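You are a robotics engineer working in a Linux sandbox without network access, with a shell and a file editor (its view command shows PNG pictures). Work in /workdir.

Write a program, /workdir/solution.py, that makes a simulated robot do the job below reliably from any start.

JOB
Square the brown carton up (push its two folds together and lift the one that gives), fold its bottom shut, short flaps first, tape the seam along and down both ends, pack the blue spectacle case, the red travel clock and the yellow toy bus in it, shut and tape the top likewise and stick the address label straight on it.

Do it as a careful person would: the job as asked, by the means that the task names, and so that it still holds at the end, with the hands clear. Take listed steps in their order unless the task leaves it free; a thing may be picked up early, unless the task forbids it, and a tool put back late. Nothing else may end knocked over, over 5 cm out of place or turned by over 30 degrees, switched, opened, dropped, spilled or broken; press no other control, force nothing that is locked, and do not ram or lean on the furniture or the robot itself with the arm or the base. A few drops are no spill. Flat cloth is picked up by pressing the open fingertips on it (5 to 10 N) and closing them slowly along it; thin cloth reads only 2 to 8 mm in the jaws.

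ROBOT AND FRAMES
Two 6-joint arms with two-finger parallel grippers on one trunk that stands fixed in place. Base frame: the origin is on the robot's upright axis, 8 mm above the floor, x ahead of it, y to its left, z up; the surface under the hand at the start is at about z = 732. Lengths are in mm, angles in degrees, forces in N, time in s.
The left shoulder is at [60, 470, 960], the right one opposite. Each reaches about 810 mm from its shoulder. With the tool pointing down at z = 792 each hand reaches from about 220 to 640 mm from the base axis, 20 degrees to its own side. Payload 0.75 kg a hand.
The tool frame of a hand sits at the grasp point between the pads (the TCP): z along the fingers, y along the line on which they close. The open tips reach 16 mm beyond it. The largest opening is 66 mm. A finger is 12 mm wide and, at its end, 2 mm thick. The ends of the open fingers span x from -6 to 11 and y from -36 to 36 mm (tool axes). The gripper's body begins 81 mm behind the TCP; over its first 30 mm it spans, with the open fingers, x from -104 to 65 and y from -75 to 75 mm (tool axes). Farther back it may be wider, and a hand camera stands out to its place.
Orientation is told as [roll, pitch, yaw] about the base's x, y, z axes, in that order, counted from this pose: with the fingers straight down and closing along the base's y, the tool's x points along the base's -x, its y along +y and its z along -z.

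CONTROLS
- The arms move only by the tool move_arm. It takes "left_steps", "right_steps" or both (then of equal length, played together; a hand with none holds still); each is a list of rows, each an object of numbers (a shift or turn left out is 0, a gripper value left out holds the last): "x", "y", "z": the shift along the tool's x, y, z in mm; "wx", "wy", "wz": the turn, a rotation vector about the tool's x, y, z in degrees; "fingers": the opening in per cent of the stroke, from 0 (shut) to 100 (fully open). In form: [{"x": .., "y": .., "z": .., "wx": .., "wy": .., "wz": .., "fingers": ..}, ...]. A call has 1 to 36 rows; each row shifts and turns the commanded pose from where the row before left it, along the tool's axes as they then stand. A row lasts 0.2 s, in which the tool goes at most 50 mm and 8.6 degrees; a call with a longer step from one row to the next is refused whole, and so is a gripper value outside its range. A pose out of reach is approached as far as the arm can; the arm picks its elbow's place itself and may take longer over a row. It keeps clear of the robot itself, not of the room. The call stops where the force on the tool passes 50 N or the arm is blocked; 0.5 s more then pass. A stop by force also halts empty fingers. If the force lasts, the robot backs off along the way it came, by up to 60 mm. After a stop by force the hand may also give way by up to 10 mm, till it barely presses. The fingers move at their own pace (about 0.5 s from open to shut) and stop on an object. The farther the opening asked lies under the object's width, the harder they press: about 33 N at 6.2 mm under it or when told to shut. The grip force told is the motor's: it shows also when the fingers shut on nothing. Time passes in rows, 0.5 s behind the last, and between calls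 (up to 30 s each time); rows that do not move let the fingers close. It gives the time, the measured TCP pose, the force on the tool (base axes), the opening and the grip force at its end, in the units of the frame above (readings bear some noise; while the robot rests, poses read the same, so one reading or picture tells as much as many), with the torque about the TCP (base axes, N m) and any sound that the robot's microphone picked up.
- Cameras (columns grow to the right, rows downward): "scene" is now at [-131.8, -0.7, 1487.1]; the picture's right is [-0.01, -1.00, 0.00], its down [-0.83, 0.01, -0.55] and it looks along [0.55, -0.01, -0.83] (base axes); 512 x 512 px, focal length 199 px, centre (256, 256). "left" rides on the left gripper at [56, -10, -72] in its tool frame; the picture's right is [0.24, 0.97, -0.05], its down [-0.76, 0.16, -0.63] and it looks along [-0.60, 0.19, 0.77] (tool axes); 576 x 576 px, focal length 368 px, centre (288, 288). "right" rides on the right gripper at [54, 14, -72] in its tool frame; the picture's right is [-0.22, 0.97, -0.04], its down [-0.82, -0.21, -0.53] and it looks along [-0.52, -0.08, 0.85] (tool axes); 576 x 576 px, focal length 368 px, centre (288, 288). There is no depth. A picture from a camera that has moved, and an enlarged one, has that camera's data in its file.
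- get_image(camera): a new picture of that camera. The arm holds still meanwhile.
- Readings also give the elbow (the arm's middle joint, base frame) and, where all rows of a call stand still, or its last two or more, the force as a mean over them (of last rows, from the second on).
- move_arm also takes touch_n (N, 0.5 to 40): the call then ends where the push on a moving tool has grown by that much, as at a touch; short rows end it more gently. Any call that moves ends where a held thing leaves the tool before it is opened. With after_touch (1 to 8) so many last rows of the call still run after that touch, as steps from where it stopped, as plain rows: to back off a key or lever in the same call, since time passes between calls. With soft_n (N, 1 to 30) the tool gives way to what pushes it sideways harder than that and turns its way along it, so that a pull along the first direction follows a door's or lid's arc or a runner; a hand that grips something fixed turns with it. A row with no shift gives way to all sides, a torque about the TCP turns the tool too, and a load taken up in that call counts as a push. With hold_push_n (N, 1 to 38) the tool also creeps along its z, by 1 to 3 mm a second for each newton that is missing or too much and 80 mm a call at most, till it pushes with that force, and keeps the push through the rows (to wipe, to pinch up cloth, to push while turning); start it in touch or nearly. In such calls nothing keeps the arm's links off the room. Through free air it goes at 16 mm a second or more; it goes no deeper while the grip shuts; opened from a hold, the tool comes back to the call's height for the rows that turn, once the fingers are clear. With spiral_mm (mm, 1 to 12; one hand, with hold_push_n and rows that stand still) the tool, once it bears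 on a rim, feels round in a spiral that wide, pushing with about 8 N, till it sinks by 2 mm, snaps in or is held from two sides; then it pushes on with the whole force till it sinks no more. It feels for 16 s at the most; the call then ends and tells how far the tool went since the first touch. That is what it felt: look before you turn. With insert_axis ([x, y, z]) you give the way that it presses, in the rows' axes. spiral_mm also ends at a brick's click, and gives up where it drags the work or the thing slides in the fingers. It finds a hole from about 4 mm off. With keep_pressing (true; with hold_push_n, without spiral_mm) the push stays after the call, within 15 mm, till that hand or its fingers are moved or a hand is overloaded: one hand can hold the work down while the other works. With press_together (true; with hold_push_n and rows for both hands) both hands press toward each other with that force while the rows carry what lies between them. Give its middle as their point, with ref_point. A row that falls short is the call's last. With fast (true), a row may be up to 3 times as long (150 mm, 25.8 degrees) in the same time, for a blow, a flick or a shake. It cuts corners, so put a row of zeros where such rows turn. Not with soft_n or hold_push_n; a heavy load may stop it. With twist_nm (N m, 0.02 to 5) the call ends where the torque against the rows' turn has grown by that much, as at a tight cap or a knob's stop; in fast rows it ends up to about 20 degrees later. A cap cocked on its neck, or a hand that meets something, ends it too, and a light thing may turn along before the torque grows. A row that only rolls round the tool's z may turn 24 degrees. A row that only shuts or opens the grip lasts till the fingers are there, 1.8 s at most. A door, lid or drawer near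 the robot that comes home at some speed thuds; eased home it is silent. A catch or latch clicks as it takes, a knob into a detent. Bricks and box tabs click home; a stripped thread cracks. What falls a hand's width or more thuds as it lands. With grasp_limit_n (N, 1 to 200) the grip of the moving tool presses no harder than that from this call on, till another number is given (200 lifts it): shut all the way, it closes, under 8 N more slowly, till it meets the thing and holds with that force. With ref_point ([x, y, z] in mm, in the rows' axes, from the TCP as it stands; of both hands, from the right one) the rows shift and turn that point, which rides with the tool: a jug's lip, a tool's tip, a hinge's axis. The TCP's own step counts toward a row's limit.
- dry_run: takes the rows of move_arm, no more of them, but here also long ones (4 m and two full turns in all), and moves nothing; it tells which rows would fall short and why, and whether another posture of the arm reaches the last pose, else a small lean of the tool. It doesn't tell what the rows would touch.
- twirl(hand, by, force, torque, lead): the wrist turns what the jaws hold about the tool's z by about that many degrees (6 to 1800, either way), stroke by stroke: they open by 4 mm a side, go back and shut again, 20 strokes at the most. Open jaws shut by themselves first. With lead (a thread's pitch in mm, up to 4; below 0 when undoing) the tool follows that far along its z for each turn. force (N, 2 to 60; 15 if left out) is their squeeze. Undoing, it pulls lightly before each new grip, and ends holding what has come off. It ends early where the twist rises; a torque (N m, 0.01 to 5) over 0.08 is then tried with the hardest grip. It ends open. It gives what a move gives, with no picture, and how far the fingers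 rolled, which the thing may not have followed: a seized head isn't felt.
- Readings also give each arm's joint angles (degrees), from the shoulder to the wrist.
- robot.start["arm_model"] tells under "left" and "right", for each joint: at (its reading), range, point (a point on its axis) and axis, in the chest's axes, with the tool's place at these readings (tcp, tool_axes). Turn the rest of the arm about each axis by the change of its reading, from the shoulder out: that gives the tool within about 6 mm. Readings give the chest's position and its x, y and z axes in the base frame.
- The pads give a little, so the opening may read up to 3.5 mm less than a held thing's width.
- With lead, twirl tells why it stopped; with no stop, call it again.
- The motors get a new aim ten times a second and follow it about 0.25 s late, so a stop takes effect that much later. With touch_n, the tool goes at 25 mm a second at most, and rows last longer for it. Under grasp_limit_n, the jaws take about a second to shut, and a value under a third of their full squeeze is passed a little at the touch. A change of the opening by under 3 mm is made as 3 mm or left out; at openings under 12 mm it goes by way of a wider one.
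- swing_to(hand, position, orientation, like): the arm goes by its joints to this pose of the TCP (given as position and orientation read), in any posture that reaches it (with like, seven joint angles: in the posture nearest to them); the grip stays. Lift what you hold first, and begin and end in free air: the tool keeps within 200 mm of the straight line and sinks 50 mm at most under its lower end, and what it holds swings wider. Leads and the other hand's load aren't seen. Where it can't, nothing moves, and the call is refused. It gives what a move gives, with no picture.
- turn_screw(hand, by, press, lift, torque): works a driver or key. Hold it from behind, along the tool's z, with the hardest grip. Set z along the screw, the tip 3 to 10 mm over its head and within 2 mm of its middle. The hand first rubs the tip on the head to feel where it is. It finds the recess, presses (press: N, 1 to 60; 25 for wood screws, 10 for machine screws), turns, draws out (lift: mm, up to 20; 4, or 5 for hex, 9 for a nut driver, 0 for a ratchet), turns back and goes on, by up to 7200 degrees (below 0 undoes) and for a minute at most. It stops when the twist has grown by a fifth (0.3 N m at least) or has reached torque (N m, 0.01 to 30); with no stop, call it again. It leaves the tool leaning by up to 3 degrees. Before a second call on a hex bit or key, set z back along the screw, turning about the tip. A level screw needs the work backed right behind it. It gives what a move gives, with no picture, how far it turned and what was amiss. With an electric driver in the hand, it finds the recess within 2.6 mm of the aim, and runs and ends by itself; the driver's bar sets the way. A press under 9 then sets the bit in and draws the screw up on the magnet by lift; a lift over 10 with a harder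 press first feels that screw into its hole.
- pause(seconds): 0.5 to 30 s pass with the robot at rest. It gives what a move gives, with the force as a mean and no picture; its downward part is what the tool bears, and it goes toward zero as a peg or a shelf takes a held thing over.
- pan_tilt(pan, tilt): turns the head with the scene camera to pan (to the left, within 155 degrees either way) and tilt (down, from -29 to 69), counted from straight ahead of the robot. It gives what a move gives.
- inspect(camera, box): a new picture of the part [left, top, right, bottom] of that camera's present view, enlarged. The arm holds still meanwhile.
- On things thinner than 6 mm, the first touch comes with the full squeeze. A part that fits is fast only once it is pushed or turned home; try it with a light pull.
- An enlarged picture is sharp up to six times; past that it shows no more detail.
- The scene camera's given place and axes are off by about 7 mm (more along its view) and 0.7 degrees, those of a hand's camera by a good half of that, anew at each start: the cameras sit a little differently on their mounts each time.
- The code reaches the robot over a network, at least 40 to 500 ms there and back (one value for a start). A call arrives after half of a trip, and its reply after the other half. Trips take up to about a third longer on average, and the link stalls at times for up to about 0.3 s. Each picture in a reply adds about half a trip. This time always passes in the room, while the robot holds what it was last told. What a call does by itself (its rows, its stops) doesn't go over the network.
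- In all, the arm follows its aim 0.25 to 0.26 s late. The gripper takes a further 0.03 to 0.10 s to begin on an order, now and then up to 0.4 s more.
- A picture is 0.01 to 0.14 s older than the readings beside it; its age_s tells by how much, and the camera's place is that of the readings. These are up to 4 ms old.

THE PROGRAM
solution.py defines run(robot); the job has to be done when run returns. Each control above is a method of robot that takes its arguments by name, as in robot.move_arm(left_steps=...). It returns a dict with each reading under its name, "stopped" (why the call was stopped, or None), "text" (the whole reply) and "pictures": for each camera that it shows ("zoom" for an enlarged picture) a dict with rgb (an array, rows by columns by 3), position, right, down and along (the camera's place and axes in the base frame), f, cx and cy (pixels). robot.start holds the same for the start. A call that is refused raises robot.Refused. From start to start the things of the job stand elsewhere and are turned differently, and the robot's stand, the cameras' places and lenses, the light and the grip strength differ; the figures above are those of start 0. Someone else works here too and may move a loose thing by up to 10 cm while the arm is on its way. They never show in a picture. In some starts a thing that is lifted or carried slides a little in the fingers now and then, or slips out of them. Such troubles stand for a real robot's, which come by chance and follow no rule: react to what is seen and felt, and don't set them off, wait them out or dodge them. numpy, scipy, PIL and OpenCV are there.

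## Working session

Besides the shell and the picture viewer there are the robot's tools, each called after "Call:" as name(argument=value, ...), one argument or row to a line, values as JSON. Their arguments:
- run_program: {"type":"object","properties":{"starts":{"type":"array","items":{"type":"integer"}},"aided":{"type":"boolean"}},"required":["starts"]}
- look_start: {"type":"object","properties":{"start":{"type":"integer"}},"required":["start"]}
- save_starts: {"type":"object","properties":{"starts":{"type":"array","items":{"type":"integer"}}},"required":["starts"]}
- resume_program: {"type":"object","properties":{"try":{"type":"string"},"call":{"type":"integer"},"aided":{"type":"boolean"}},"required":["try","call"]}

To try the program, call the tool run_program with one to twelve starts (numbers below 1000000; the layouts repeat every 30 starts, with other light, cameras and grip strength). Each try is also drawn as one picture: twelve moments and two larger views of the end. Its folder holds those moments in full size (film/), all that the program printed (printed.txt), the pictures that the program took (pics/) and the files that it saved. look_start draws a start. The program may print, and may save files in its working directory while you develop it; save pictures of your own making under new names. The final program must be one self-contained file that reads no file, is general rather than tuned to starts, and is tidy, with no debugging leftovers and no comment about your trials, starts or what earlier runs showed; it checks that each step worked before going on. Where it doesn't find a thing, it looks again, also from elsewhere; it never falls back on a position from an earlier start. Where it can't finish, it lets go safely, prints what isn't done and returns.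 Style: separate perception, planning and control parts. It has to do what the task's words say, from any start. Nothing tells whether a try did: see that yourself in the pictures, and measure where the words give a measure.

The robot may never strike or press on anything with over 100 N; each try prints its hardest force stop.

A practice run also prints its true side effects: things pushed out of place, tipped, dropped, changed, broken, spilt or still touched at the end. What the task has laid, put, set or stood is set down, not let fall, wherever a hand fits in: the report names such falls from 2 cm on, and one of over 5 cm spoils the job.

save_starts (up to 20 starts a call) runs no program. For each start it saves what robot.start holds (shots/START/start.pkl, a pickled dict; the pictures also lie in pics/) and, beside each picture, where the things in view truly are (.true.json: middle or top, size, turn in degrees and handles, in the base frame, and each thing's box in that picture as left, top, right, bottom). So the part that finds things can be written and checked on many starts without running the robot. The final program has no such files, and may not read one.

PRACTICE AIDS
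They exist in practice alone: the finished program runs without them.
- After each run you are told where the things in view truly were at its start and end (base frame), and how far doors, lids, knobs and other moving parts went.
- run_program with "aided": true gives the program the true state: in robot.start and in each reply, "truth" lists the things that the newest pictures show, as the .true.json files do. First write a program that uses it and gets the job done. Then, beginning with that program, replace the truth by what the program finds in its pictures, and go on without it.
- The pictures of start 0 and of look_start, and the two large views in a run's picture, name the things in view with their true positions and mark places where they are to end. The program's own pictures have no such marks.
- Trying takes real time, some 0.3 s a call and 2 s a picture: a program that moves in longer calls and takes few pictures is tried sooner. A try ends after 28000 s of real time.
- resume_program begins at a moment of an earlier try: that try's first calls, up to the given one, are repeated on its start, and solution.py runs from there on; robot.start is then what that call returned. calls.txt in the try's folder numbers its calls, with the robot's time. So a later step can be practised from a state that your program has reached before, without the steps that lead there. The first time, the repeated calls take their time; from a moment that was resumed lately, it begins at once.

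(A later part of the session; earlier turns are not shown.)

View /workdir/tmp/m.png

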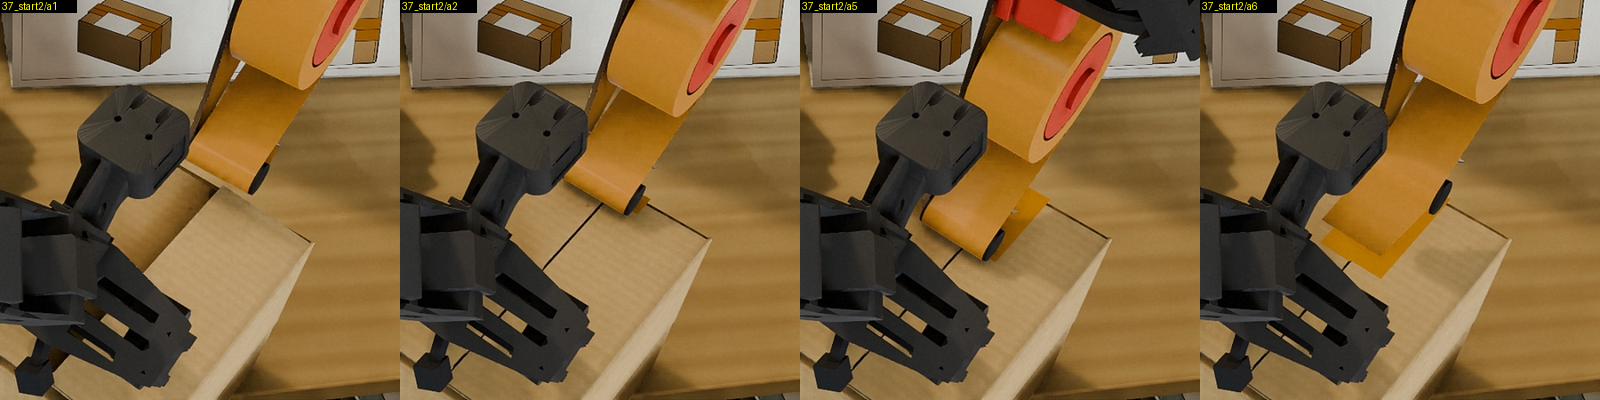

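```bash
cd /workdir
R=runs/037_start2; python3 dev/mont.py 2 700 $R/a6.png $R/a6l.png
```

```text
(no output)
```

View /workdir/tmp/m.png

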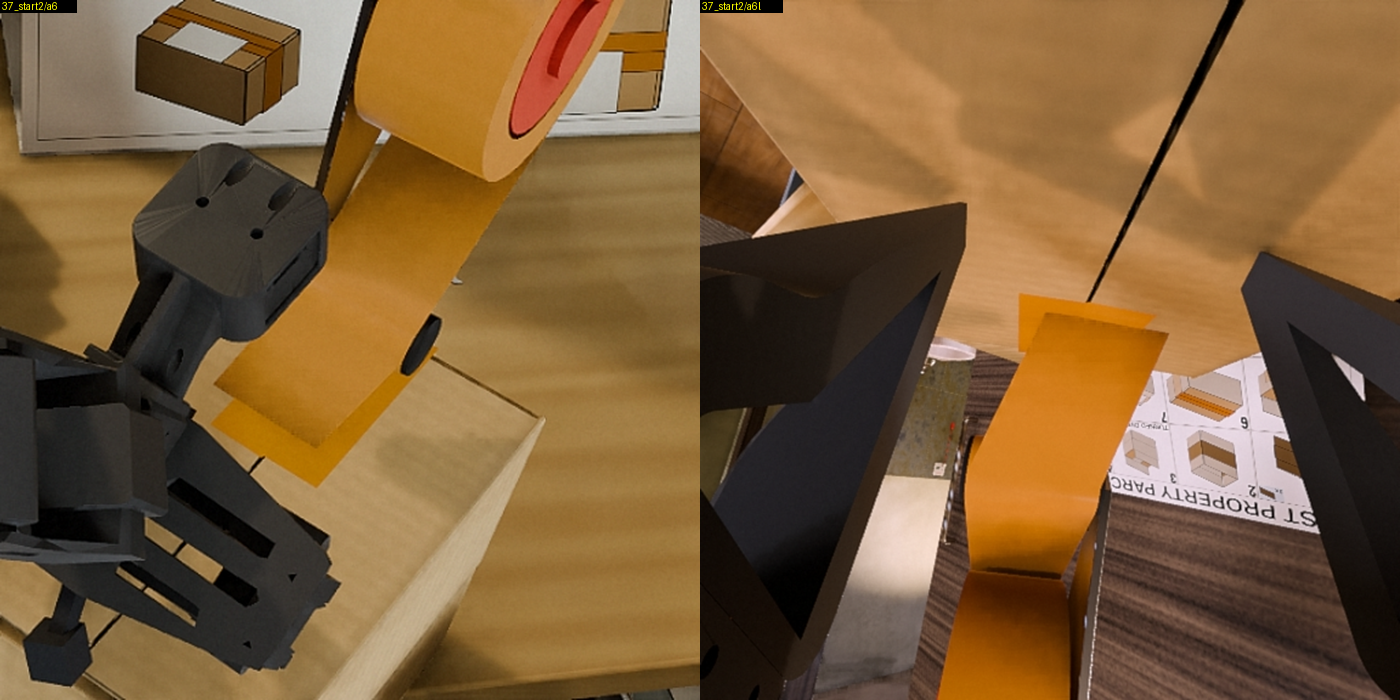

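```bash
cd /workdir; python3 - <<'EOF'
s=open('dev/e17.py').read()
s=s[:s.index("    to([150,0,-50])")].replace(",[(n,t.get('centre'),t.get('size')) for n,t in b.T.items() if 'tape' in n and 'gun' not in n]","").replace("[b.T.get(f'brown carton {n} bottom flap',{}).get('now') for n in ('back','front')],","").replace("for h in SIDE]","for h in ['right']]").replace("b.snap('left',tag+'l'); ","").replace("if z: b.zoom([370,-160,z0+170],140,tag)","if z: b.zoom([370,-160,z0+170],140,tag); b.snap('right',tag+'r')").replace("np.round((b.T['brown carton']['centre']-C)@E+[0,72,50]),","")
open('dev/e19.py','w').write(s+"""    to([40,0,35]); to([40,0,0],0,False); state('a0',0)
    for a in (-20,-35,-45,-55):
        to([40,0,3],a,False); state(f'p{-a}',a==-55)
    to([60,0,70],-55,False); state('a1')
    to([160,0,50],0,False); to([150,0,-50]); to([135,0,-50]); state('a2')
    to([100,0,-50],0,False); state('a3',0)
    to([100,0,-35],0,False); state('a4',0)
    to([80,0,-35],0,False); state('a5',0)
    to([80,0,-15],0,False); state('a6',0)
    to([170,0,-15],0,False); state('a7')
""")
EOF
cat dev/base.py dev/e19.py > solution.py; tail -1 runs/037_start2/calls.txt
```

```text
347 470.0 s inspect
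```

Call:
resume_program(
  try="037_start2",
  call=347,
  aided=true,
)

```text
start 2: the program ran to its end; ended at 531 s after 39 calls; force stops 0; side effects: wj carton back bottom is still touched; wj gun is still touched; picture: runs/038_start2/film.png
truly, at the start (base frame, mm): brown carton middle [417.0, -183.0, 732.0], turned -78.0 degrees; blue spectacle case middle [318.0, 267.0, 749.0], turned 62.0 degrees; brown carton inside top [374.0, -192.0, 804.0], turned -78.0 degrees; red travel clock middle [546.0, 268.0, 744.0], turned 137.0 degrees; yellow toy bus middle [423.0, 77.0, 749.0], turned -21.0 degrees; address label middle [584.0, 51.0, 806.0], turned -57.0 degrees; brown carton left bottom flap middle [329.0, -166.0, 739.0], turned to 0.0 degrees (shut 90.0, open 0.0); brown carton left wall middle [410.0, -149.0, 739.0], turned to 2.0 degrees (shut 90.0, open 0.0); brown carton front bottom flap middle [333.0, -201.0, 732.0], turned to 0.0 degrees (shut 90.0, open 0.0); brown carton left top flap middle [491.0, -131.0, 739.0], turned to 0.0 degrees (shut 90.0, open 0.0); brown carton front top flap middle [502.0, -165.0, 732.0], turned to 0.0 degrees (shut 90.0, open 0.0); brown carton back bottom flap middle [362.0, -338.0, 741.0], turned to 0.0 degrees (shut 90.0, open 0.0); brown carton back wall middle [446.0, -320.0, 741.0], turned to 178.0 degrees (shut 90.0, open 0.0); brown carton back top flap middle [531.0, -302.0, 741.0], turned to 0.0 degrees (shut 90.0, open 0.0); label feeder middle [606.0, 65.0, 768.0], turned -57.0 degrees
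truly, at the end (base frame, mm): brown carton middle [259.0, -167.0, 851.0], turned -37.0 degrees; blue spectacle case middle [318.0, 267.0, 749.0], turned 62.0 degrees; brown carton inside top [301.0, -110.0, 897.0], turned -37.0 degrees; red travel clock middle [546.0, 268.0, 744.0], turned 137.0 degrees; address label middle [584.0, 51.0, 806.0], turned -57.0 degrees; brown carton left bottom flap middle [243.0, -66.0, 887.0], turned to 108.0 degrees (shut 90.0, open 0.0); brown carton front bottom flap middle [279.0, -139.0, 902.0], turned to 91.4 degrees (shut 90.0, open 0.0); brown carton back bottom flap middle [322.0, -81.0, 902.0], turned to 91.5 degrees (shut 90.0, open 0.0); brown carton left wall middle [216.0, -45.0, 851.0], turned to 90.3 degrees (shut 90.0, open 0.0); red tape gun middle [474.0, -244.0, 1027.0], turned -56.0 degrees; brown carton right bottom flap middle [359.0, -154.0, 889.0], turned to 106.7 degrees (shut 90.0, open 0.0); brown carton right wall middle [387.0, -174.0, 853.0], turned to 90.3 degrees (shut 90.0, open 0.0); brown carton left top flap middle [218.0, -45.0, 769.0], turned to 0.7 degrees (shut 90.0, open 0.0); brown carton front top flap middle [260.0, -167.0, 765.0], turned to 0.3 degrees (shut 90.0, open 0.0); brown carton right top flap middle [388.0, -174.0, 771.0], turned to -1.1 degrees (shut 90.0, open 0.0); label feeder middle [606.0, 65.0, 768.0], turned -57.0 degrees
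truly, parts that move: brown carton left bottom flap turns from 90 (shut) to 0 (open) degrees: 0 at the start, 0 to 108 on the way, 108 at the end; brown carton left wall turns from 90 (shut) to 0 (open) degrees: 2 at the start, 2 to 90.6 on the way, 90.3 at the end; brown carton front bottom flap turns from 90 (shut) to 0 (open) degrees: 0 at the start, 0 to 91.5 on the way, 91.4 at the end; brown carton left top flap turns from 90 (shut) to 0 (open) degrees: 0 at the start, 0 to 0.8 on the way, 0.7 at the end; brown carton front top flap turns from 90 (shut) to 0 (open) degrees: 0 at the start, 0 to 1.2 on the way, 0.3 at the end; brown carton back bottom flap turns from 90 (shut) to 0 (open) degrees: 0 at the start, 0 to 91.5 on the way, 91.5 at the end; brown carton back wall turns from 90 (shut) to 0 (open) degrees: 178 at the start, 89.6 to 178 on the way, 89.6 at the end; brown carton back top flap turns from 90 (shut) to 0 (open) degrees: 0 at the start, 0 to 0 on the way, 0 at the end
   >>  ['heard: rip']
a0 roller [44. 12. 17.] [-0.    0.04 -1.  ] [1. 1. 9.]
   >>  ['heard: rip']
p20 roller [19.  3. 18.] [-0.41  0.   -0.91] [-1. -2.  1.]
p35 roller [20. -3. 17.] [-0.62 -0.03 -0.78] [-1. -2. -4.]
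p45 roller [26. -3. 23.] [-0.75 -0.03 -0.66] [-0. -2. -1.]
p55 roller [34.  2. 33.] [-0.85 -0.01 -0.52] [1. 0. 4.]
a1 roller [51. -5. 72.] [-0.85 -0.06 -0.53] [-0.  0. -5.]
   >>  ['heard: snap']
a2 roller [140.  -2. -51.] [ 0.01 -0.01 -1.  ] [ 2.  2. -4.]
a3 roller [119.  -4. -50.] [ 0.04 -0.   -1.  ] [ 3.  3. -4.]
a4 roller [119. -12. -44.] [ 0.04 -0.03 -1.  ] [ 3.  1. -6.]
a5 roller [118.  -5. -37.] [ 0.09 -0.   -1.  ] [ 6.  2. -3.]
a6 roller [116. -13. -26.] [ 0.09 -0.03 -1.  ] [ 2.  0. -5.]
a7 roller [171.  -5. -16.] [ 0.02 -0.   -1.  ] [-2. -2. -6.]
```

```bash
cd /workdir; R=runs/038_start2; python3 dev/mont.py 4 400 $R/p55.png $R/a1.png $R/a7.png $R/a7r.png; cut -c1-22 $R/calls.txt | tail -40 | grep move | tr '\n' ';'
```

```text
350 474.1 s move_arm;351 476.5 s move_arm;353 481.0 s move_arm;355 484.9 s move_arm;357 488.2 s move_arm;359 491.5 s move_arm;363 497.2 s move_arm;367 504.3 s move_arm;369 509.5 s move_arm;371 511.8 s move_arm;375 516.4 s move_arm;377 518.9 s move_arm;379 521.6 s move_arm;381 524.3 s move_arm;383 529.2 s move_arm;
```

View /workdir/tmp/m.png

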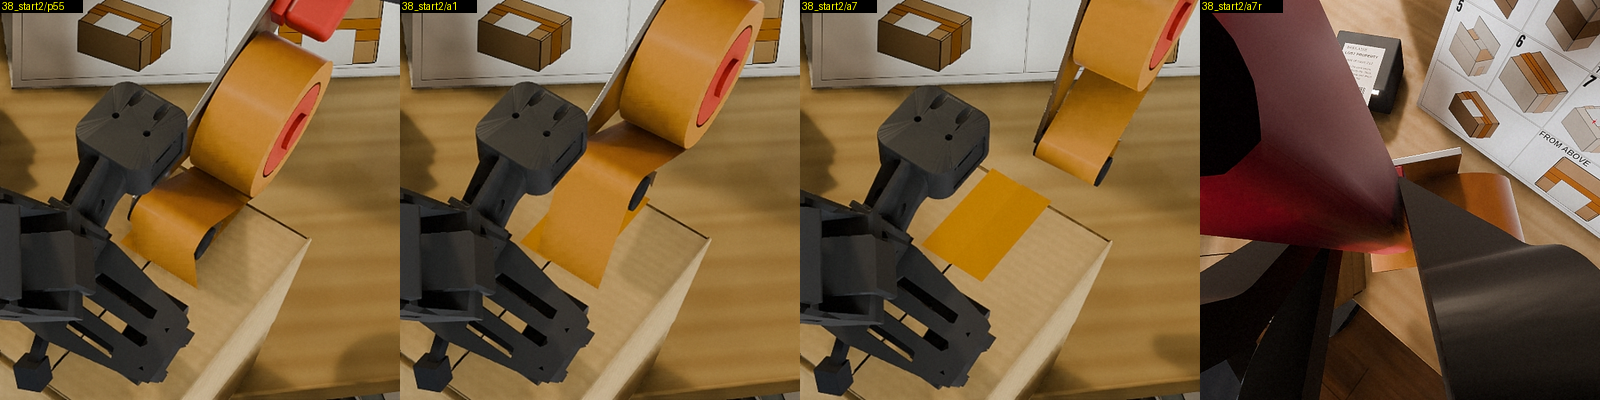

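```bash
cd /workdir; python3 - <<'EOF'
s=open('dev/e19.py').read()
s=s[:s.index("    to([40,0,35])")]
open('dev/e20.py','w').write(s+"""    to([160,0,-60],-30); to([140,0,-62],-30);  to([128,0,-60],-30); state('a0',0)
    z=-60
    for x in (118,110,102,94,86):
        z+=5; to([x,0,z],-30,False); state(f'x{x}',0)
    to([170,0,-40],-30,False); state('a1')
    to([160,0,-60],-70); to([140,0,-62],-70);  to([128,0,-60],-70); state('b0',0)
    z=-60
    for x in (118,110,102,94,86):
        z+=5; to([x,0,z],-70,False); state(f'x{x}',0)
    to([86,0,-5],-70,False); state('b1',0)
    to([170,0,0],-70,False); state('b2')
""")
EOF
cat dev/base.py dev/e20.py > solution.py; tail -1 runs/038_start2/calls.txt
```

```text
386 530.8 s get_image
```

Call:
resume_program(
  try="038_start2",
  call=386,
  aided=true,
)

```text
start 2: the program ran to its end; ended at 597 s after 45 calls; force stops 0; side effects: wj carton back bottom is still touched; wj gun is still touched; picture: runs/039_start2/film.png
truly, at the start (base frame, mm): brown carton middle [417.0, -183.0, 732.0], turned -78.0 degrees; blue spectacle case middle [318.0, 267.0, 749.0], turned 62.0 degrees; brown carton inside top [374.0, -192.0, 804.0], turned -78.0 degrees; red travel clock middle [546.0, 268.0, 744.0], turned 137.0 degrees; yellow toy bus middle [423.0, 77.0, 749.0], turned -21.0 degrees; address label middle [584.0, 51.0, 806.0], turned -57.0 degrees; brown carton left bottom flap middle [329.0, -166.0, 739.0], turned to 0.0 degrees (shut 90.0, open 0.0); brown carton left wall middle [410.0, -149.0, 739.0], turned to 2.0 degrees (shut 90.0, open 0.0); brown carton front bottom flap middle [333.0, -201.0, 732.0], turned to 0.0 degrees (shut 90.0, open 0.0); brown carton left top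 flap middle [491.0, -131.0, 739.0], turned to 0.0 degrees (shut 90.0, open 0.0); brown carton front top flap middle [502.0, -165.0, 732.0], turned to 0.0 degrees (shut 90.0, open 0.0); brown carton back bottom flap middle [362.0, -338.0, 741.0], turned to 0.0 degrees (shut 90.0, open 0.0); brown carton back wall middle [446.0, -320.0, 741.0], turned to 178.0 degrees (shut 90.0, open 0.0); brown carton back top flap middle [531.0, -302.0, 741.0], turned to 0.0 degrees (shut 90.0, open 0.0); label feeder middle [606.0, 65.0, 768.0], turned -57.0 degrees
truly, at the end (base frame, mm): brown carton middle [259.0, -167.0, 852.0], turned -37.0 degrees; blue spectacle case middle [318.0, 267.0, 749.0], turned 62.0 degrees; brown carton inside top [301.0, -110.0, 897.0], turned -37.0 degrees; red travel clock middle [546.0, 268.0, 744.0], turned 137.0 degrees; yellow toy bus middle [423.0, 77.0, 749.0], turned -21.0 degrees; address label middle [584.0, 51.0, 806.0], turned -57.0 degrees; brown carton left bottom flap middle [243.0, -65.0, 887.0], turned to 108.2 degrees (shut 90.0, open 0.0); brown carton front bottom flap middle [280.0, -138.0, 902.0], turned to 91.2 degrees (shut 90.0, open 0.0); brown carton back bottom flap middle [323.0, -80.0, 902.0], turned to 91.5 degrees (shut 90.0, open 0.0); red tape gun middle [560.0, -302.0, 903.0], turned 145.0 degrees; brown carton left wall middle [216.0, -45.0, 851.0], turned to 90.2 degrees (shut 90.0, open 0.0); brown carton right bottom flap middle [359.0, -153.0, 890.0], turned to 105.8 degrees (shut 90.0, open 0.0); brown carton right wall middle [387.0, -174.0, 853.0], turned to 90.2 degrees (shut 90.0, open 0.0); brown carton left top flap middle [218.0, -45.0, 769.0], turned to 0.7 degrees (shut 90.0, open 0.0); brown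 carton front top flap middle [260.0, -167.0, 765.0], turned to 0.2 degrees (shut 90.0, open 0.0); brown carton right top flap middle [388.0, -174.0, 770.0], turned to -1.1 degrees (shut 90.0, open 0.0)
truly, parts that move: brown carton left bottom flap turns from 90 (shut) to 0 (open) degrees: 0 at the start, 0 to 108.2 on the way, 108.2 at the end; brown carton left wall turns from 90 (shut) to 0 (open) degrees: 2 at the start, 2 to 90.5 on the way, 90.2 at the end; brown carton front bottom flap turns from 90 (shut) to 0 (open) degrees: 0 at the start, 0 to 91.5 on the way, 91.2 at the end; brown carton left top flap turns from 90 (shut) to 0 (open) degrees: 0 at the start, 0 to 0.7 on the way, 0.7 at the end; brown carton front top flap turns from 90 (shut) to 0 (open) degrees: 0 at the start, 0 to 0.5 on the way, 0.2 at the end; brown carton back bottom flap turns from 90 (shut) to 0 (open) degrees: 0 at the start, 0 to 91.5 on the way, 91.5 at the end; brown carton back wall turns from 90 (shut) to 0 (open) degrees: 178 at the start, 178 to 178 on the way, 178 at the end; brown carton back top flap turns from 90 (shut) to 0 (open) degrees: 0 at the start, 0 to 0 on the way, 0 at the end
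a0 roller [128.  -1. -59.] [-0.5  -0.   -0.86] [ 3.  1. -4.]
x118 roller [120.  -0. -56.] [-0.5   0.   -0.87] [ 2.  1. -5.]
x110 roller [120.  -1. -52.] [-0.48  0.   -0.88] [ 4.  2. -4.]
x102 roller [118.  -1. -48.] [-0.47  0.01 -0.88] [ 6.  2. -4.]
x94 roller [119.  -2. -47.] [-0.44  0.01 -0.9 ] [ 7.  1. -5.]
x86 roller [118.  -2. -46.] [-0.42  0.02 -0.91] [ 7.  1. -4.]
a1 roller [170.   3. -41.] [-0.46  0.01 -0.89] [-3. -2. -4.]
b0 roller [127.  -2. -58.] [-0.94 -0.01 -0.33] [ 3.  1. -6.]
x118 roller [122.  -1. -55.] [-0.94  0.   -0.35] [ 7.  2. -6.]
x110 roller [122.  -0. -52.] [-0.93  0.02 -0.37] [ 9.  3. -6.]
x102 roller [122.  -1. -51.] [-0.92  0.03 -0.39] [11.  1. -6.]
x94 roller [122.   1. -49.] [-0.9   0.05 -0.42] [13.  2. -5.]
x86 roller [122.  -0. -51.] [-0.89  0.04 -0.46] [15.  1. -4.]
   >>  ['heard: rip']
b1 roller [121.  -2. -34.] [-0.87  0.04 -0.48] [10.  2. -6.]
   >>  ['heard: rip']
b2 roller [175.  -4. -20.] [-0.88 -0.03 -0.47] [-5. -2. -4.]
```

```bash
cd /workdir; R=runs/039_start2; python3 dev/mont.py 4 400 $R/a1.png $R/a1r.png $R/b2.png $R/b2r.png; cut -c1-22 $R/calls.txt | tail -50 | grep move | tr '\n' ';'
```

```text
383 529.2 s move_arm;389 538.3 s move_arm;391 541.2 s move_arm;393 543.9 s move_arm;395 546.2 s move_arm;397 548.5 s move_arm;399 550.9 s move_arm;401 553.2 s move_arm;403 555.5 s move_arm;405 560.4 s move_arm;410 570.1 s move_arm;412 572.8 s move_arm;414 575.5 s move_arm;416 577.8 s move_arm;418 580.1 s move_arm;420 582.5 s move_arm;422 584.8 s move_arm;424 587.1 s move_arm;426 590.1 s move_arm;428 595.0 s move_arm;
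```

View /workdir/tmp/m.png

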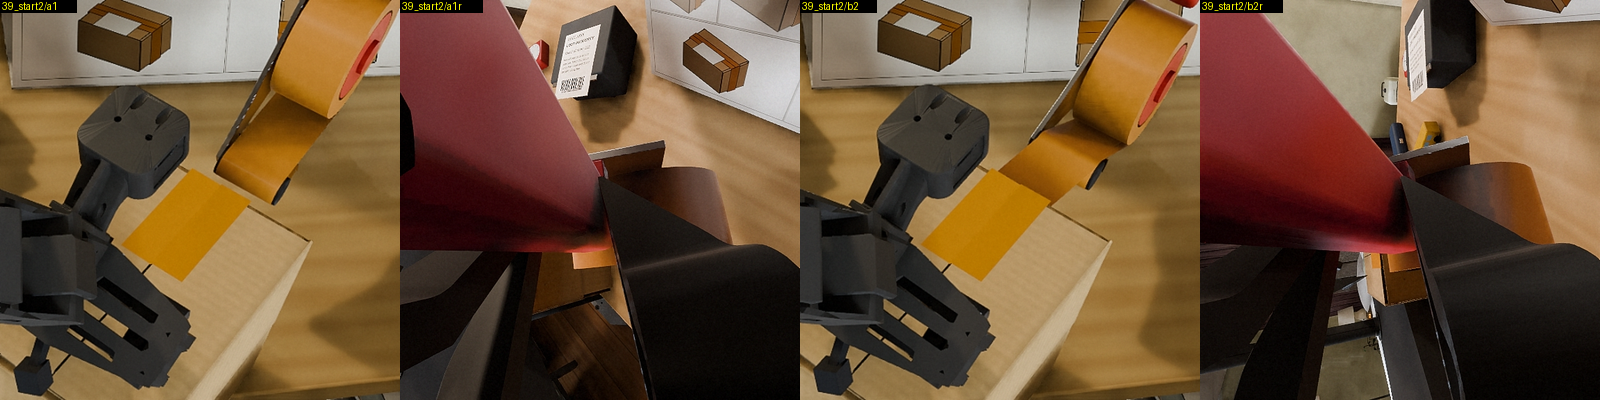

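```bash
cd /workdir; python3 - <<'EOF'
s=open('dev/e19.py').read()
s=s[:s.index("    to([40,0,35])")]
open('dev/e21.py','w').write(s+"""    done=False
    for pitch in (-8,-25,-45,-60):
        to([150,0,-28],pitch); to([135,0,-28],pitch);  to([126,0,-28],pitch); state('a0',0)
        for x in (114,106,98,88,76):
            to([x,0,-28],pitch,False); done='rip' in b.r['text']; state(f'x{x}',0)
            if done: break
        if done: break
        to([150,0,-28],pitch,False)
    for z in (-35,-42,-49,-56,-63,-70):
        to([x,0,z],pitch,False); state(f'z{z}',0)
    for x in (150,180,200,220,240):
        to([x,0,-40],pitch,False); state(f'x{x}',0)
    b.snap('right','last')
""")
EOF
cat dev/base.py dev/e21.py > solution.py
```

```text
(no output)
```

Call:
resume_program(
  try="039_start2",
  call=408,
  aided=true,
)

```text
start 2: the program ran to its end; ended at 605 s after 33 calls; force stops 0; side effects: wj carton left is still touched; wj carton back bottom is still touched; wj gun is still touched; picture: runs/040_start2/film.png
truly, at the start (base frame, mm): brown carton middle [417.0, -183.0, 732.0], turned -78.0 degrees; blue spectacle case middle [318.0, 267.0, 749.0], turned 62.0 degrees; brown carton inside top [374.0, -192.0, 804.0], turned -78.0 degrees; red travel clock middle [546.0, 268.0, 744.0], turned 137.0 degrees; yellow toy bus middle [423.0, 77.0, 749.0], turned -21.0 degrees; address label middle [584.0, 51.0, 806.0], turned -57.0 degrees; brown carton left bottom flap middle [329.0, -166.0, 739.0], turned to 0.0 degrees (shut 90.0, open 0.0); brown carton left wall middle [410.0, -149.0, 739.0], turned to 2.0 degrees (shut 90.0, open 0.0); brown carton front bottom flap middle [333.0, -201.0, 732.0], turned to 0.0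 degrees (shut 90.0, open 0.0); brown carton left top flap middle [491.0, -131.0, 739.0], turned to 0.0 degrees (shut 90.0, open 0.0); brown carton front top flap middle [502.0, -165.0, 732.0], turned to 0.0 degrees (shut 90.0, open 0.0); brown carton back bottom flap middle [362.0, -338.0, 741.0], turned to 0.0 degrees (shut 90.0, open 0.0); brown carton back wall middle [446.0, -320.0, 741.0], turned to 178.0 degrees (shut 90.0, open 0.0); brown carton back top flap middle [531.0, -302.0, 741.0], turned to 0.0 degrees (shut 90.0, open 0.0); label feeder middle [606.0, 65.0, 768.0], turned -57.0 degrees
truly, at the end (base frame, mm): brown carton middle [259.0, -167.0, 851.0], turned -37.0 degrees; blue spectacle case middle [318.0, 267.0, 749.0], turned 62.0 degrees; brown carton inside top [301.0, -110.0, 897.0], turned -37.0 degrees; red travel clock middle [546.0, 268.0, 744.0], turned 137.0 degrees; address label middle [584.0, 51.0, 806.0], turned -57.0 degrees; brown carton left bottom flap middle [243.0, -66.0, 887.0], turned to 108.2 degrees (shut 90.0, open 0.0); brown carton front bottom flap middle [280.0, -139.0, 902.0], turned to 91.2 degrees (shut 90.0, open 0.0); brown carton back bottom flap middle [322.0, -81.0, 902.0], turned to 91.5 degrees (shut 90.0, open 0.0); red tape gun middle [540.0, -291.0, 997.0], turned 150.0 degrees; brown carton left wall middle [216.0, -45.0, 851.0], turned to 90.2 degrees (shut 90.0, open 0.0); brown carton right bottom flap middle [359.0, -153.0, 890.0], turned to 105.8 degrees (shut 90.0, open 0.0); brown carton right wall middle [387.0, -174.0, 853.0], turned to 90.2 degrees (shut 90.0, open 0.0); brown carton left top flap middle [218.0, -45.0, 769.0], turned to 0.7 degrees (shut 90.0, open 0.0); brown carton front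 top flap middle [260.0, -167.0, 765.0], turned to 0.4 degrees (shut 90.0, open 0.0); brown carton right top flap middle [388.0, -174.0, 770.0], turned to -1.1 degrees (shut 90.0, open 0.0); parcel leaflet middle [765.0, -232.0, 863.0], turned -83.0 degrees
truly, parts that move: brown carton left bottom flap turns from 90 (shut) to 0 (open) degrees: 0 at the start, 0 to 108.2 on the way, 108.2 at the end; brown carton left wall turns from 90 (shut) to 0 (open) degrees: 2 at the start, 2 to 90.3 on the way, 90.2 at the end; brown carton front bottom flap turns from 90 (shut) to 0 (open) degrees: 0 at the start, 0 to 91.4 on the way, 91.2 at the end; brown carton left top flap turns from 90 (shut) to 0 (open) degrees: 0 at the start, 0 to 0.7 on the way, 0.7 at the end; brown carton front top flap turns from 90 (shut) to 0 (open) degrees: 0 at the start, 0 to 0.4 on the way, 0.4 at the end; brown carton back bottom flap turns from 90 (shut) to 0 (open) degrees: 0 at the start, 0 to 91.5 on the way, 91.5 at the end; brown carton back wall turns from 90 (shut) to 0 (open) degrees: 178 at the start, 178 to 178 on the way, 178 at the end; brown carton back top flap turns from 90 (shut) to 0 (open) degrees: 0 at the start, 0 to 0 on the way, 0 at the end
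a0 roller [128.  -4. -29.] [-0.12 -0.02 -0.99] [ 2.  1. -4.]
x114 roller [118.  -1. -28.] [-0.12 -0.   -0.99] [ 2.  2. -4.]
z-35 roller [117.  -1. -33.] [-0.12 -0.   -0.99] [ 2.  2. -3.]
z-42 roller [117.  -2. -37.] [-0.12 -0.   -0.99] [ 3.  1. -2.]
z-49 roller [118.  -1. -43.] [-0.12  0.   -0.99] [ 2.  1. -2.]
z-56 roller [117.   1. -46.] [-0.12  0.01 -0.99] [ 2.  0. -3.]
z-63 roller [118.   2. -52.] [-0.11  0.02 -0.99] [ 2.  0. -2.]
z-70 roller [118.   2. -59.] [-0.11  0.02 -0.99] [ 3.  0. -3.]
x150 roller [141.  -2. -37.] [-0.14  0.   -0.99] [-3. -2. -6.]
x180 roller [169.  -3. -35.] [-0.15 -0.   -0.99] [-2. -2. -5.]
x200 roller [187.  -3. -35.] [-0.16 -0.01 -0.99] [-2. -1. -5.]
x220 roller [207.  -3. -35.] [-0.16 -0.01 -0.99] [-2. -2. -5.]
x240 roller [227.  -3. -35.] [-0.16 -0.01 -0.99] [-2. -1. -6.]
```

```bash
cd /workdir; sed -i "s/done='rip' in/done='heard: rip' in/" dev/e21.py; cat dev/base.py dev/e21.py > solution.py
```

```text
(no output)
```

Call:
resume_program(
  try="039_start2",
  call=408,
  aided=true,
)

```text
start 2: the program ran to its end; ended at 613 s after 39 calls; force stops 0; side effects: wj carton left is still touched; wj carton back bottom is still touched; wj gun is still touched; picture: runs/041_start2/film.png
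truly, at the start (base frame, mm): brown carton middle [417.0, -183.0, 732.0], turned -78.0 degrees; blue spectacle case middle [318.0, 267.0, 749.0], turned 62.0 degrees; brown carton inside top [374.0, -192.0, 804.0], turned -78.0 degrees; red travel clock middle [546.0, 268.0, 744.0], turned 137.0 degrees; yellow toy bus middle [423.0, 77.0, 749.0], turned -21.0 degrees; address label middle [584.0, 51.0, 806.0], turned -57.0 degrees; brown carton left bottom flap middle [329.0, -166.0, 739.0], turned to 0.0 degrees (shut 90.0, open 0.0); brown carton left wall middle [410.0, -149.0, 739.0], turned to 2.0 degrees (shut 90.0, open 0.0); brown carton front bottom flap middle [333.0, -201.0, 732.0], turned to 0.0 degrees (shut 90.0, open 0.0); brown carton left top flap middle [491.0, -131.0, 739.0], turned to 0.0 degrees (shut 90.0, open 0.0); brown carton front top flap middle [502.0, -165.0, 732.0], turned to 0.0 degrees (shut 90.0, open 0.0); brown carton back bottom flap middle [362.0, -338.0, 741.0], turned to 0.0 degrees (shut 90.0, open 0.0); brown carton back wall middle [446.0, -320.0, 741.0], turned to 178.0 degrees (shut 90.0, open 0.0); brown carton back top flap middle [531.0, -302.0, 741.0], turned to 0.0 degrees (shut 90.0, open 0.0); label feeder middle [606.0, 65.0, 768.0], turned -57.0 degrees
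truly, at the end (base frame, mm): brown carton middle [259.0, -167.0, 852.0], turned -37.0 degrees; blue spectacle case middle [318.0, 267.0, 749.0], turned 62.0 degrees; brown carton inside top [301.0, -110.0, 897.0], turned -37.0 degrees; red travel clock middle [546.0, 268.0, 744.0], turned 137.0 degrees; address label middle [584.0, 51.0, 806.0], turned -57.0 degrees; brown carton left bottom flap middle [243.0, -66.0, 887.0], turned to 108.2 degrees (shut 90.0, open 0.0); brown carton front bottom flap middle [280.0, -139.0, 902.0], turned to 91.2 degrees (shut 90.0, open 0.0); brown carton back bottom flap middle [322.0, -80.0, 902.0], turned to 91.5 degrees (shut 90.0, open 0.0); red tape gun middle [541.0, -289.0, 995.0], turned 141.0 degrees; brown carton left wall middle [216.0, -45.0, 851.0], turned to 90.2 degrees (shut 90.0, open 0.0); brown carton right bottom flap middle [359.0, -153.0, 890.0], turned to 105.8 degrees (shut 90.0, open 0.0); brown carton right wall middle [387.0, -174.0, 853.0], turned to 90.2 degrees (shut 90.0, open 0.0); brown carton left top flap middle [217.0, -45.0, 769.0], turned to 0.7 degrees (shut 90.0, open 0.0); brown carton front top flap middle [260.0, -167.0, 765.0], turned to 0.4 degrees (shut 90.0, open 0.0); brown carton right top flap middle [388.0, -174.0, 770.0], turned to -1.1 degrees (shut 90.0, open 0.0); parcel leaflet middle [765.0, -232.0, 863.0], turned -83.0 degrees
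truly, parts that move: brown carton left bottom flap turns from 90 (shut) to 0 (open) degrees: 0 at the start, 0 to 108.2 on the way, 108.2 at the end; brown carton left wall turns from 90 (shut) to 0 (open) degrees: 2 at the start, 2 to 90.2 on the way, 90.2 at the end; brown carton front bottom flap turns from 90 (shut) to 0 (open) degrees: 0 at the start, 0 to 91.3 on the way, 91.2 at the end; brown carton left top flap turns from 90 (shut) to 0 (open) degrees: 0 at the start, 0 to 0.7 on the way, 0.7 at the end; brown carton front top flap turns from 90 (shut) to 0 (open) degrees: 0 at the start, 0 to 0.4 on the way, 0.4 at the end; brown carton back bottom flap turns from 90 (shut) to 0 (open) degrees: 0 at the start, 0 to 91.5 on the way, 91.5 at the end; brown carton back wall turns from 90 (shut) to 0 (open) degrees: 178 at the start, 178 to 178 on the way, 178 at the end; brown carton back top flap turns from 90 (shut) to 0 (open) degrees: 0 at the start, 0 to 0 on the way, 0 at the end
a0 roller [127.  -2. -29.] [-0.13 -0.01 -0.99] [ 2.  1. -4.]
x114 roller [118.  -3. -29.] [-0.13 -0.02 -0.99] [ 3.  2. -4.]
x106 roller [117.  -1. -29.] [-0.12  0.   -0.99] [ 4.  2. -4.]
x98 roller [118.  -2. -29.] [-0.1  0.  -1. ] [ 4.  3. -2.]
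   >>  ['heard: rip']
x88 roller [118.  -2. -30.] [-0.06  0.01 -1.  ] [ 6.  2. -3.]
   >>  ['heard: rip']
z-35 roller [118.  -2. -35.] [-0.06  0.01 -1.  ] [ 6.  2. -3.]
z-42 roller [116.   0. -39.] [-0.07  0.02 -1.  ] [ 5.  1. -2.]
z-49 roller [115.  -1. -45.] [-0.07  0.02 -1.  ] [ 5.  1. -3.]
z-56 roller [118.   2. -49.] [-0.05  0.03 -1.  ] [ 4. -1. -3.]
z-63 roller [116.   1. -54.] [-0.06  0.02 -1.  ] [ 4.  0. -2.]
z-70 roller [118.   4. -63.] [-0.04  0.03 -1.  ] [ 5.  0. -2.]
x150 roller [138.   0. -37.] [-0.15  0.01 -0.99] [-2. -2. -5.]
x180 roller [167.   2. -37.] [-0.16  0.02 -0.99] [-2. -1. -6.]
x200 roller [185.   0. -36.] [-0.16  0.02 -0.99] [-2. -2. -5.]
   >>  ['heard: snap']
x220 roller [207.  -0. -37.] [-0.16  0.01 -0.99] [-2. -1. -5.]
x240 roller [226.   2. -36.] [-0.16  0.02 -0.99] [-2. -0. -5.]
```

```bash
cd /workdir
cat > dev/e22.py <<'EOF'
def run(robot):
    b=Bot(robot); b.snap('scene','s0')
    L=b.T['address label']; c=np.array(L['centre']); d=Rz(L['yaw'])[:,1]; z0=b.T['label feeder']['foot_top_z'][0]
    def state(tag,z=True):
        b.snap('left',tag+'l'); b.snap('right',tag+'r'); mp,mR=b.meas('left'); t=b.T['address label']
        if z: b.zoom(mp+40*mR[:,2],110,tag)
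        print(tag,t['centre'],t['size'],t['yaw'],t['tilt'],t['foot_top_z'],np.round((t['centre']-mp)@mR),np.round(b.force('left')),b.r['left_gripper_width'],b.r['left_gripper_force'])
    R=frame(d*cs(25)-up*sn(25),y=up)
    if R[1,0]>0: R=R@Rz(180)
    tip=c-d*(57-17)
    RR=frame(c+[0,0,30]-np.array([430,-200,930]),x=-up); b.swing('right',[450,-60,900],RR)
    P=tcp(tip-45*d,R)
    b.swing('left',P+60*up,R); b.go('left',P,R,30); b.settle('left',P,R); state('a0',0)
    b.by('left',45*d,step=10); b.settle('left',tcp(tip,R),R,1); state('a1')
    b.grip('left',0); state('a2')
    b.by('left',-25*d+10*up,step=5); state('a3',0)
    b.by('left',-40*d+20*up,step=8); state('a4')
    b.by('left',-50*d+60*up,step=10); state('a5')
    K=b.T['brown carton']; E=Rz(K['yaw']); ex=E[:,0]; Q=np.array(K['centre'])-40*ex; Q[2]=z0+12
    R2=Rz(K['yaw']-L['yaw']-90)@R
    b.swing('right',[430,-330,860],frame([0,1,-0.3],x=-up))
    b.go('left',tcp(Q+90*up,R2),R2); b.settle('left',tcp(Q+90*up,R2),R2); state('b0')
    b.by('left',-55*up,step=8); state('b1')
    b.by('left',-45*up,step=8); state('b2')
    b.grip('left',12); state('b3',0)
    b.by('left',-40*ex+5*up,step=5); state('b4')
    b.by('left',-40*ex+60*up,step=10); state('b5')
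EOF
cat dev/base.py dev/e22.py > solution.py; python3 dev/fake.py 22 2>&1 | head -5; python3 -c "
import sys; sys.path.insert(0,'dev')
from maps import *
T=tr(22)
for n in ('address label','label feeder','brown carton','yellow toy bus'): print(T[n])"
```

```text
!! jump 29 line 203 left [  55.   26.  118. -158.   30. -104.] [ 51.  27. 117.   2. -29.  88.]
{'name': 'address label', 'centre': [486.0, 161.0, 815.0], 'size': [76.0, 114.0, 0.0], 'yaw': -65.0, 'tilt': 0, 'foot_top_z': [814.0, 815.0]}
{'name': 'label feeder', 'centre': [510.0, 172.0, 777.0], 'size': [120.0, 118.0, 75.0], 'yaw': -65.0, 'tilt': 0, 'foot_top_z': [739.0, 814.0]}
{'name': 'brown carton', 'centre': [442.0, -37.0, 741.0], 'size': [210.0, 101.0, 4.0], 'yaw': -98.0, 'tilt': 0, 'foot_top_z': [739.0, 743.0]}
{'name': 'yellow toy bus', 'centre': [257.0, 120.0, 760.0], 'size': [104.0, 44.0, 42.0], 'yaw': 8.0, 'tilt': 0, 'foot_top_z': [739.0, 781.0]}
```

```bash
cd /workdir; sed -i "s/b.go('left',tcp(Q+90\*up,R2),R2);/b.swing('left',tcp(Q+90*up,R2),R2);/" dev/e22.py; cat dev/base.py dev/e22.py > solution.py; python3 dev/fake.py 22 2>&1 | head -5
```

```text
(no output)
```

Call:
run_program(
  starts=[22],
  aided=true,
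)

```text
start 22: the program crashed; ended at 28 s after 30 calls; force stops 0; side effects: wj label is still touched; picture: runs/042_start22/film.png
truly, at the start (base frame, mm): brown carton middle [442.0, -37.0, 741.0], turned -98.0 degrees; blue spectacle case middle [206.0, 353.0, 757.0], turned 89.0 degrees; brown carton inside top [398.0, -31.0, 813.0], turned -98.0 degrees; red travel clock middle [299.0, 363.0, 752.0], turned 169.0 degrees; yellow toy bus middle [257.0, 120.0, 760.0], turned 8.0 degrees; address label middle [486.0, 161.0, 815.0], turned -65.0 degrees; red tape gun middle [445.0, -460.0, 768.0], turned 57.0 degrees; label feeder middle [510.0, 172.0, 777.0], turned -65.0 degrees; brown carton left bottom flap middle [366.0, 9.0, 747.0], turned to 0.0 degrees (shut 90.0, open 0.0); brown carton right wall middle [418.0, -210.0, 744.0], turned to 2.0 degrees (shut 90.0, open 0.0); brown carton left wall middle [447.0, -2.0, 747.0], turned to 2.0 degrees (shut 90.0, open 0.0); brown carton right top flap middle [500.0, -222.0, 744.0], turned to -0.0 degrees (shut 90.0, open 0.0); brown carton front bottom flap middle [357.0, -25.0, 741.0], turned to 0.0 degrees (shut 90.0, open 0.0); brown carton back wall middle [423.0, -175.0, 750.0], turned to 178.0 degrees (shut 90.0, open 0.0); brown carton back top flap middle [508.0, -187.0, 750.0], turned to 0.0 degrees (shut 90.0, open 0.0); brown carton back bottom flap middle [337.0, -163.0, 750.0], turned to 0.0 degrees (shut 90.0, open 0.0)
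truly, at the end (base frame, mm): blue spectacle case middle [206.0, 353.0, 757.0], turned 89.0 degrees; brown carton inside top [398.0, -31.0, 813.0], turned -98.0 degrees; red travel clock middle [299.0, 363.0, 752.0], turned 169.0 degrees; yellow toy bus middle [257.0, 120.0, 760.0], turned 8.0 degrees; address label middle [384.0, 118.0, 884.0], turned -64.0 degrees; red tape gun middle [445.0, -460.0, 768.0], turned 57.0 degrees; brown carton back wall middle [423.0, -175.0, 750.0], turned to 178.0 degrees (shut 90.0, open 0.0); brown carton left bottom flap middle [366.0, 9.0, 747.0], turned to 0.0 degrees (shut 90.0, open 0.0); brown carton back top flap middle [508.0, -187.0, 750.0], turned to 0.0 degrees (shut 90.0, open 0.0); brown carton back bottom flap middle [337.0, -163.0, 750.0], turned to 0.0 degrees (shut 90.0, open 0.0); brown carton front bottom flap middle [357.0, -25.0, 741.0], turned to 0.0 degrees (shut 90.0, open 0.0); brown carton left wall middle [447.0, -2.0, 747.0], turned to 2.0 degrees (shut 90.0, open 0.0); label feeder middle [510.0, 172.0, 777.0], turned -65.0 degrees; brown carton left top flap middle [529.0, -14.0, 747.0], turned to 0.0 degrees (shut 90.0, open 0.0); parcel leaflet middle [762.0, -158.0, 872.0], turned -84.0 degrees
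truly, parts that move: brown carton left bottom flap turns from 90 (shut) to 0 (open) degrees: 0 at the start, 0 to 0 on the way, 0 at the end; brown carton right wall turns from 90 (shut) to 0 (open) degrees: 2 at the start, 2 to 2 on the way, 2 at the end; brown carton left wall turns from 90 (shut) to 0 (open) degrees: 2 at the start, 2 to 2 on the way, 2 at the end; brown carton right top flap turns from 90 (shut) to 0 (open) degrees: -0 at the start, -0 to -0 on the way, -0 at the end; brown carton front bottom flap turns from 90 (shut) to 0 (open) degrees: 0 at the start, 0 to 0 on the way, 0 at the end; brown carton back wall turns from 90 (shut) to 0 (open) degrees: 178 at the start, 178 to 178 on the way, 178 at the end; brown carton back top flap turns from 90 (shut) to 0 (open) degrees: 0 at the start, 0 to 0 on the way, 0 at the end; brown carton back bottom flap turns from 90 (shut) to 0 (open) degrees: 0 at the start, 0 to 0 on the way, 0 at the end
a0 [486.0, 161.0, 815.0] [76.0, 114.0, 0.0] -65.0 0 [814.0, 815.0] [ -0. -37.  92.] [0. 1. 1.] 30.0 0.1
a1 [486.0, 161.0, 815.0] [76.0, 114.0, 0.0] -65.0 0 [814.0, 816.0] [ -1. -20.  54.] [-2.  1. -0.] 30.0 0.2
a2 [493.0, 164.0, 823.0] [76.0, 114.0, 0.0] -65.0 5 [814.0, 833.0] [ -1. -29.  55.] [0. 0. 0.] 0.4 33.3
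a3 [474.0, 156.0, 825.0] [76.0, 114.0, 0.0] -65.0 9 [814.0, 836.0] [ -1. -28.  56.] [ 1. -1. -2.] 0.4 32.6
a4 [436.0, 139.0, 836.0] [76.0, 114.0, 0.0] -65.0 24 [814.0, 858.0] [ -2. -17.  58.] [ 0. -1. -2.] 0.4 33.0
a5 [384.0, 118.0, 884.0] [76.0, 114.0, 0.0] -64.0 35 [853.0, 915.0] [-5. -5. 57.] [-1.  0. -2.] 0.4 33.2
Traceback (most recent call last):
  File "solution.py", line 203, in run
    b.swing('left',tcp(Q+90*up,R2),R2); b.settle('left',tcp(Q+90*up,R2),R2); state('b0')
    ~~~~~~~^^^^^^^^^^^^^^^^^^^^^^^^^^^
  File "solution.py", line 100, in swing
    r = s.take(s.robot.swing_to(hand=h, position=[float(v) for v in p], orientation=[float(v) for v in rpy_from_R(R)], **kw))
               ~~~~~~~~~~~~~~~~^^^^^^^^^^^^^^^^^^^^^^^^^^^^^^^^^^^^^^^^^^^^^^^^^^^^^^^^^^^^^^^^^^^^^^^^^^^^^^^^^^^^^^^^^^^^^
Refused: it found no way there; nothing moved
```

```bash
cd /workdir; R=runs/042_start22; python3 dev/mont.py 4 400 $R/a1r.png $R/a2r.png $R/a4r.png $R/a5.png $R/b0r.png $R/b2r.png $R/b4r.png $R/b5.png
```

```text
Traceback (most recent call last):
  File "/workdir/dev/mont.py", line 16, in <module>
    mont(sys.argv[3:], '/workdir/tmp/m.png', int(sys.argv[1]), int(sys.argv[2]))
    ~~~~^^^^^^^^^^^^^^^^^^^^^^^^^^^^^^^^^^^^^^^^^^^^^^^^^^^^^^^^^^^^^^^^^^^^^^^^
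  File "/workdir/dev/mont.py", line 6, in mont
    im=Image.open(f).convert('RGB'); w,h=im.size; s=size/max(w,h)
       ~~~~~~~~~~^^^
FileNotFoundError: [Errno 2] No such file or directory: 'runs/042_start22/b0r.png'
```

View /workdir/tmp/m.png

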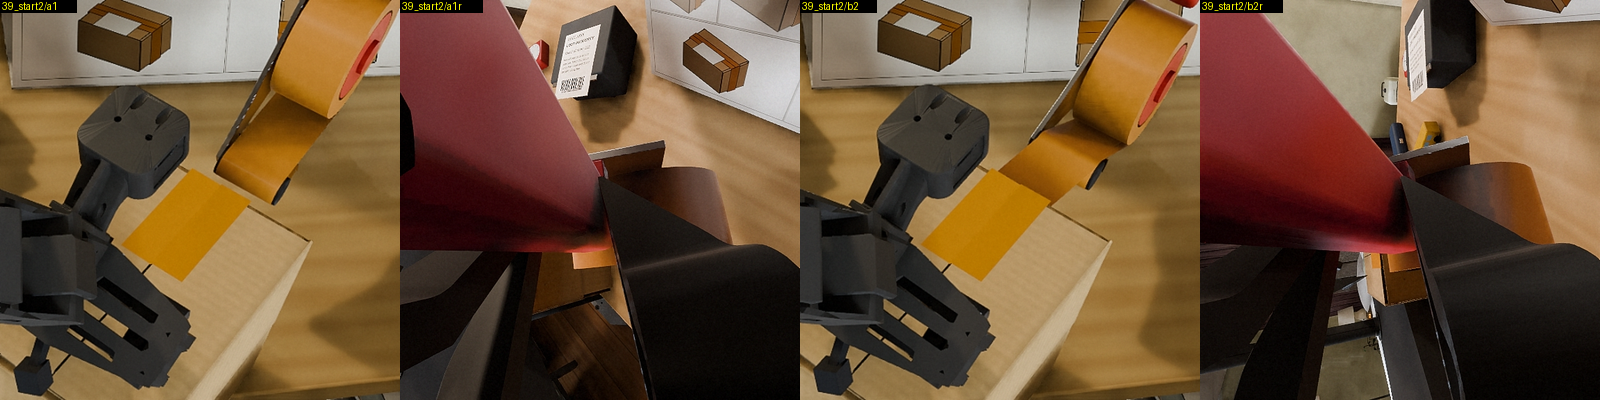

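```bash
cd /workdir; python3 - <<'EOF'
s=open('dev/e22.py').read()
a=s.index("    def state"); e=s.index("    R=frame(d*cs")
open('dev/e23.py','w').write("def run(robot):\n    b=Bot(robot); b.snap('scene','s0'); z0=739\n"+s[a:e]+"""    R2=Rz(-40)@b.cmd['left'][1]; Q=np.array([370,-60,z0+12.]); ex=unit(R2[:,2]*[1,1,0]); R2=rot(np.cross(up,ex),17)@R2
    b.go('left',tcp(Q+110*up,R2),R2); b.settle('left',tcp(Q+110*up,R2),R2); state('b0')
    b.by('left',-55*up-20*ex,step=8); state('b1')
    b.by('left',-35*up-10*ex,step=8); state('b2',0)
    b.by('left',-40*up,step=8); state('b3')
    b.grip('left',12); state('b4',0)
    b.by('left',-40*ex+15*up,step=5); state('b5')
    b.by('left',-40*ex+60*up,step=10); state('b6')
""")
EOF
cat dev/base.py dev/e23.py > solution.py
```

```text
(no output)
```

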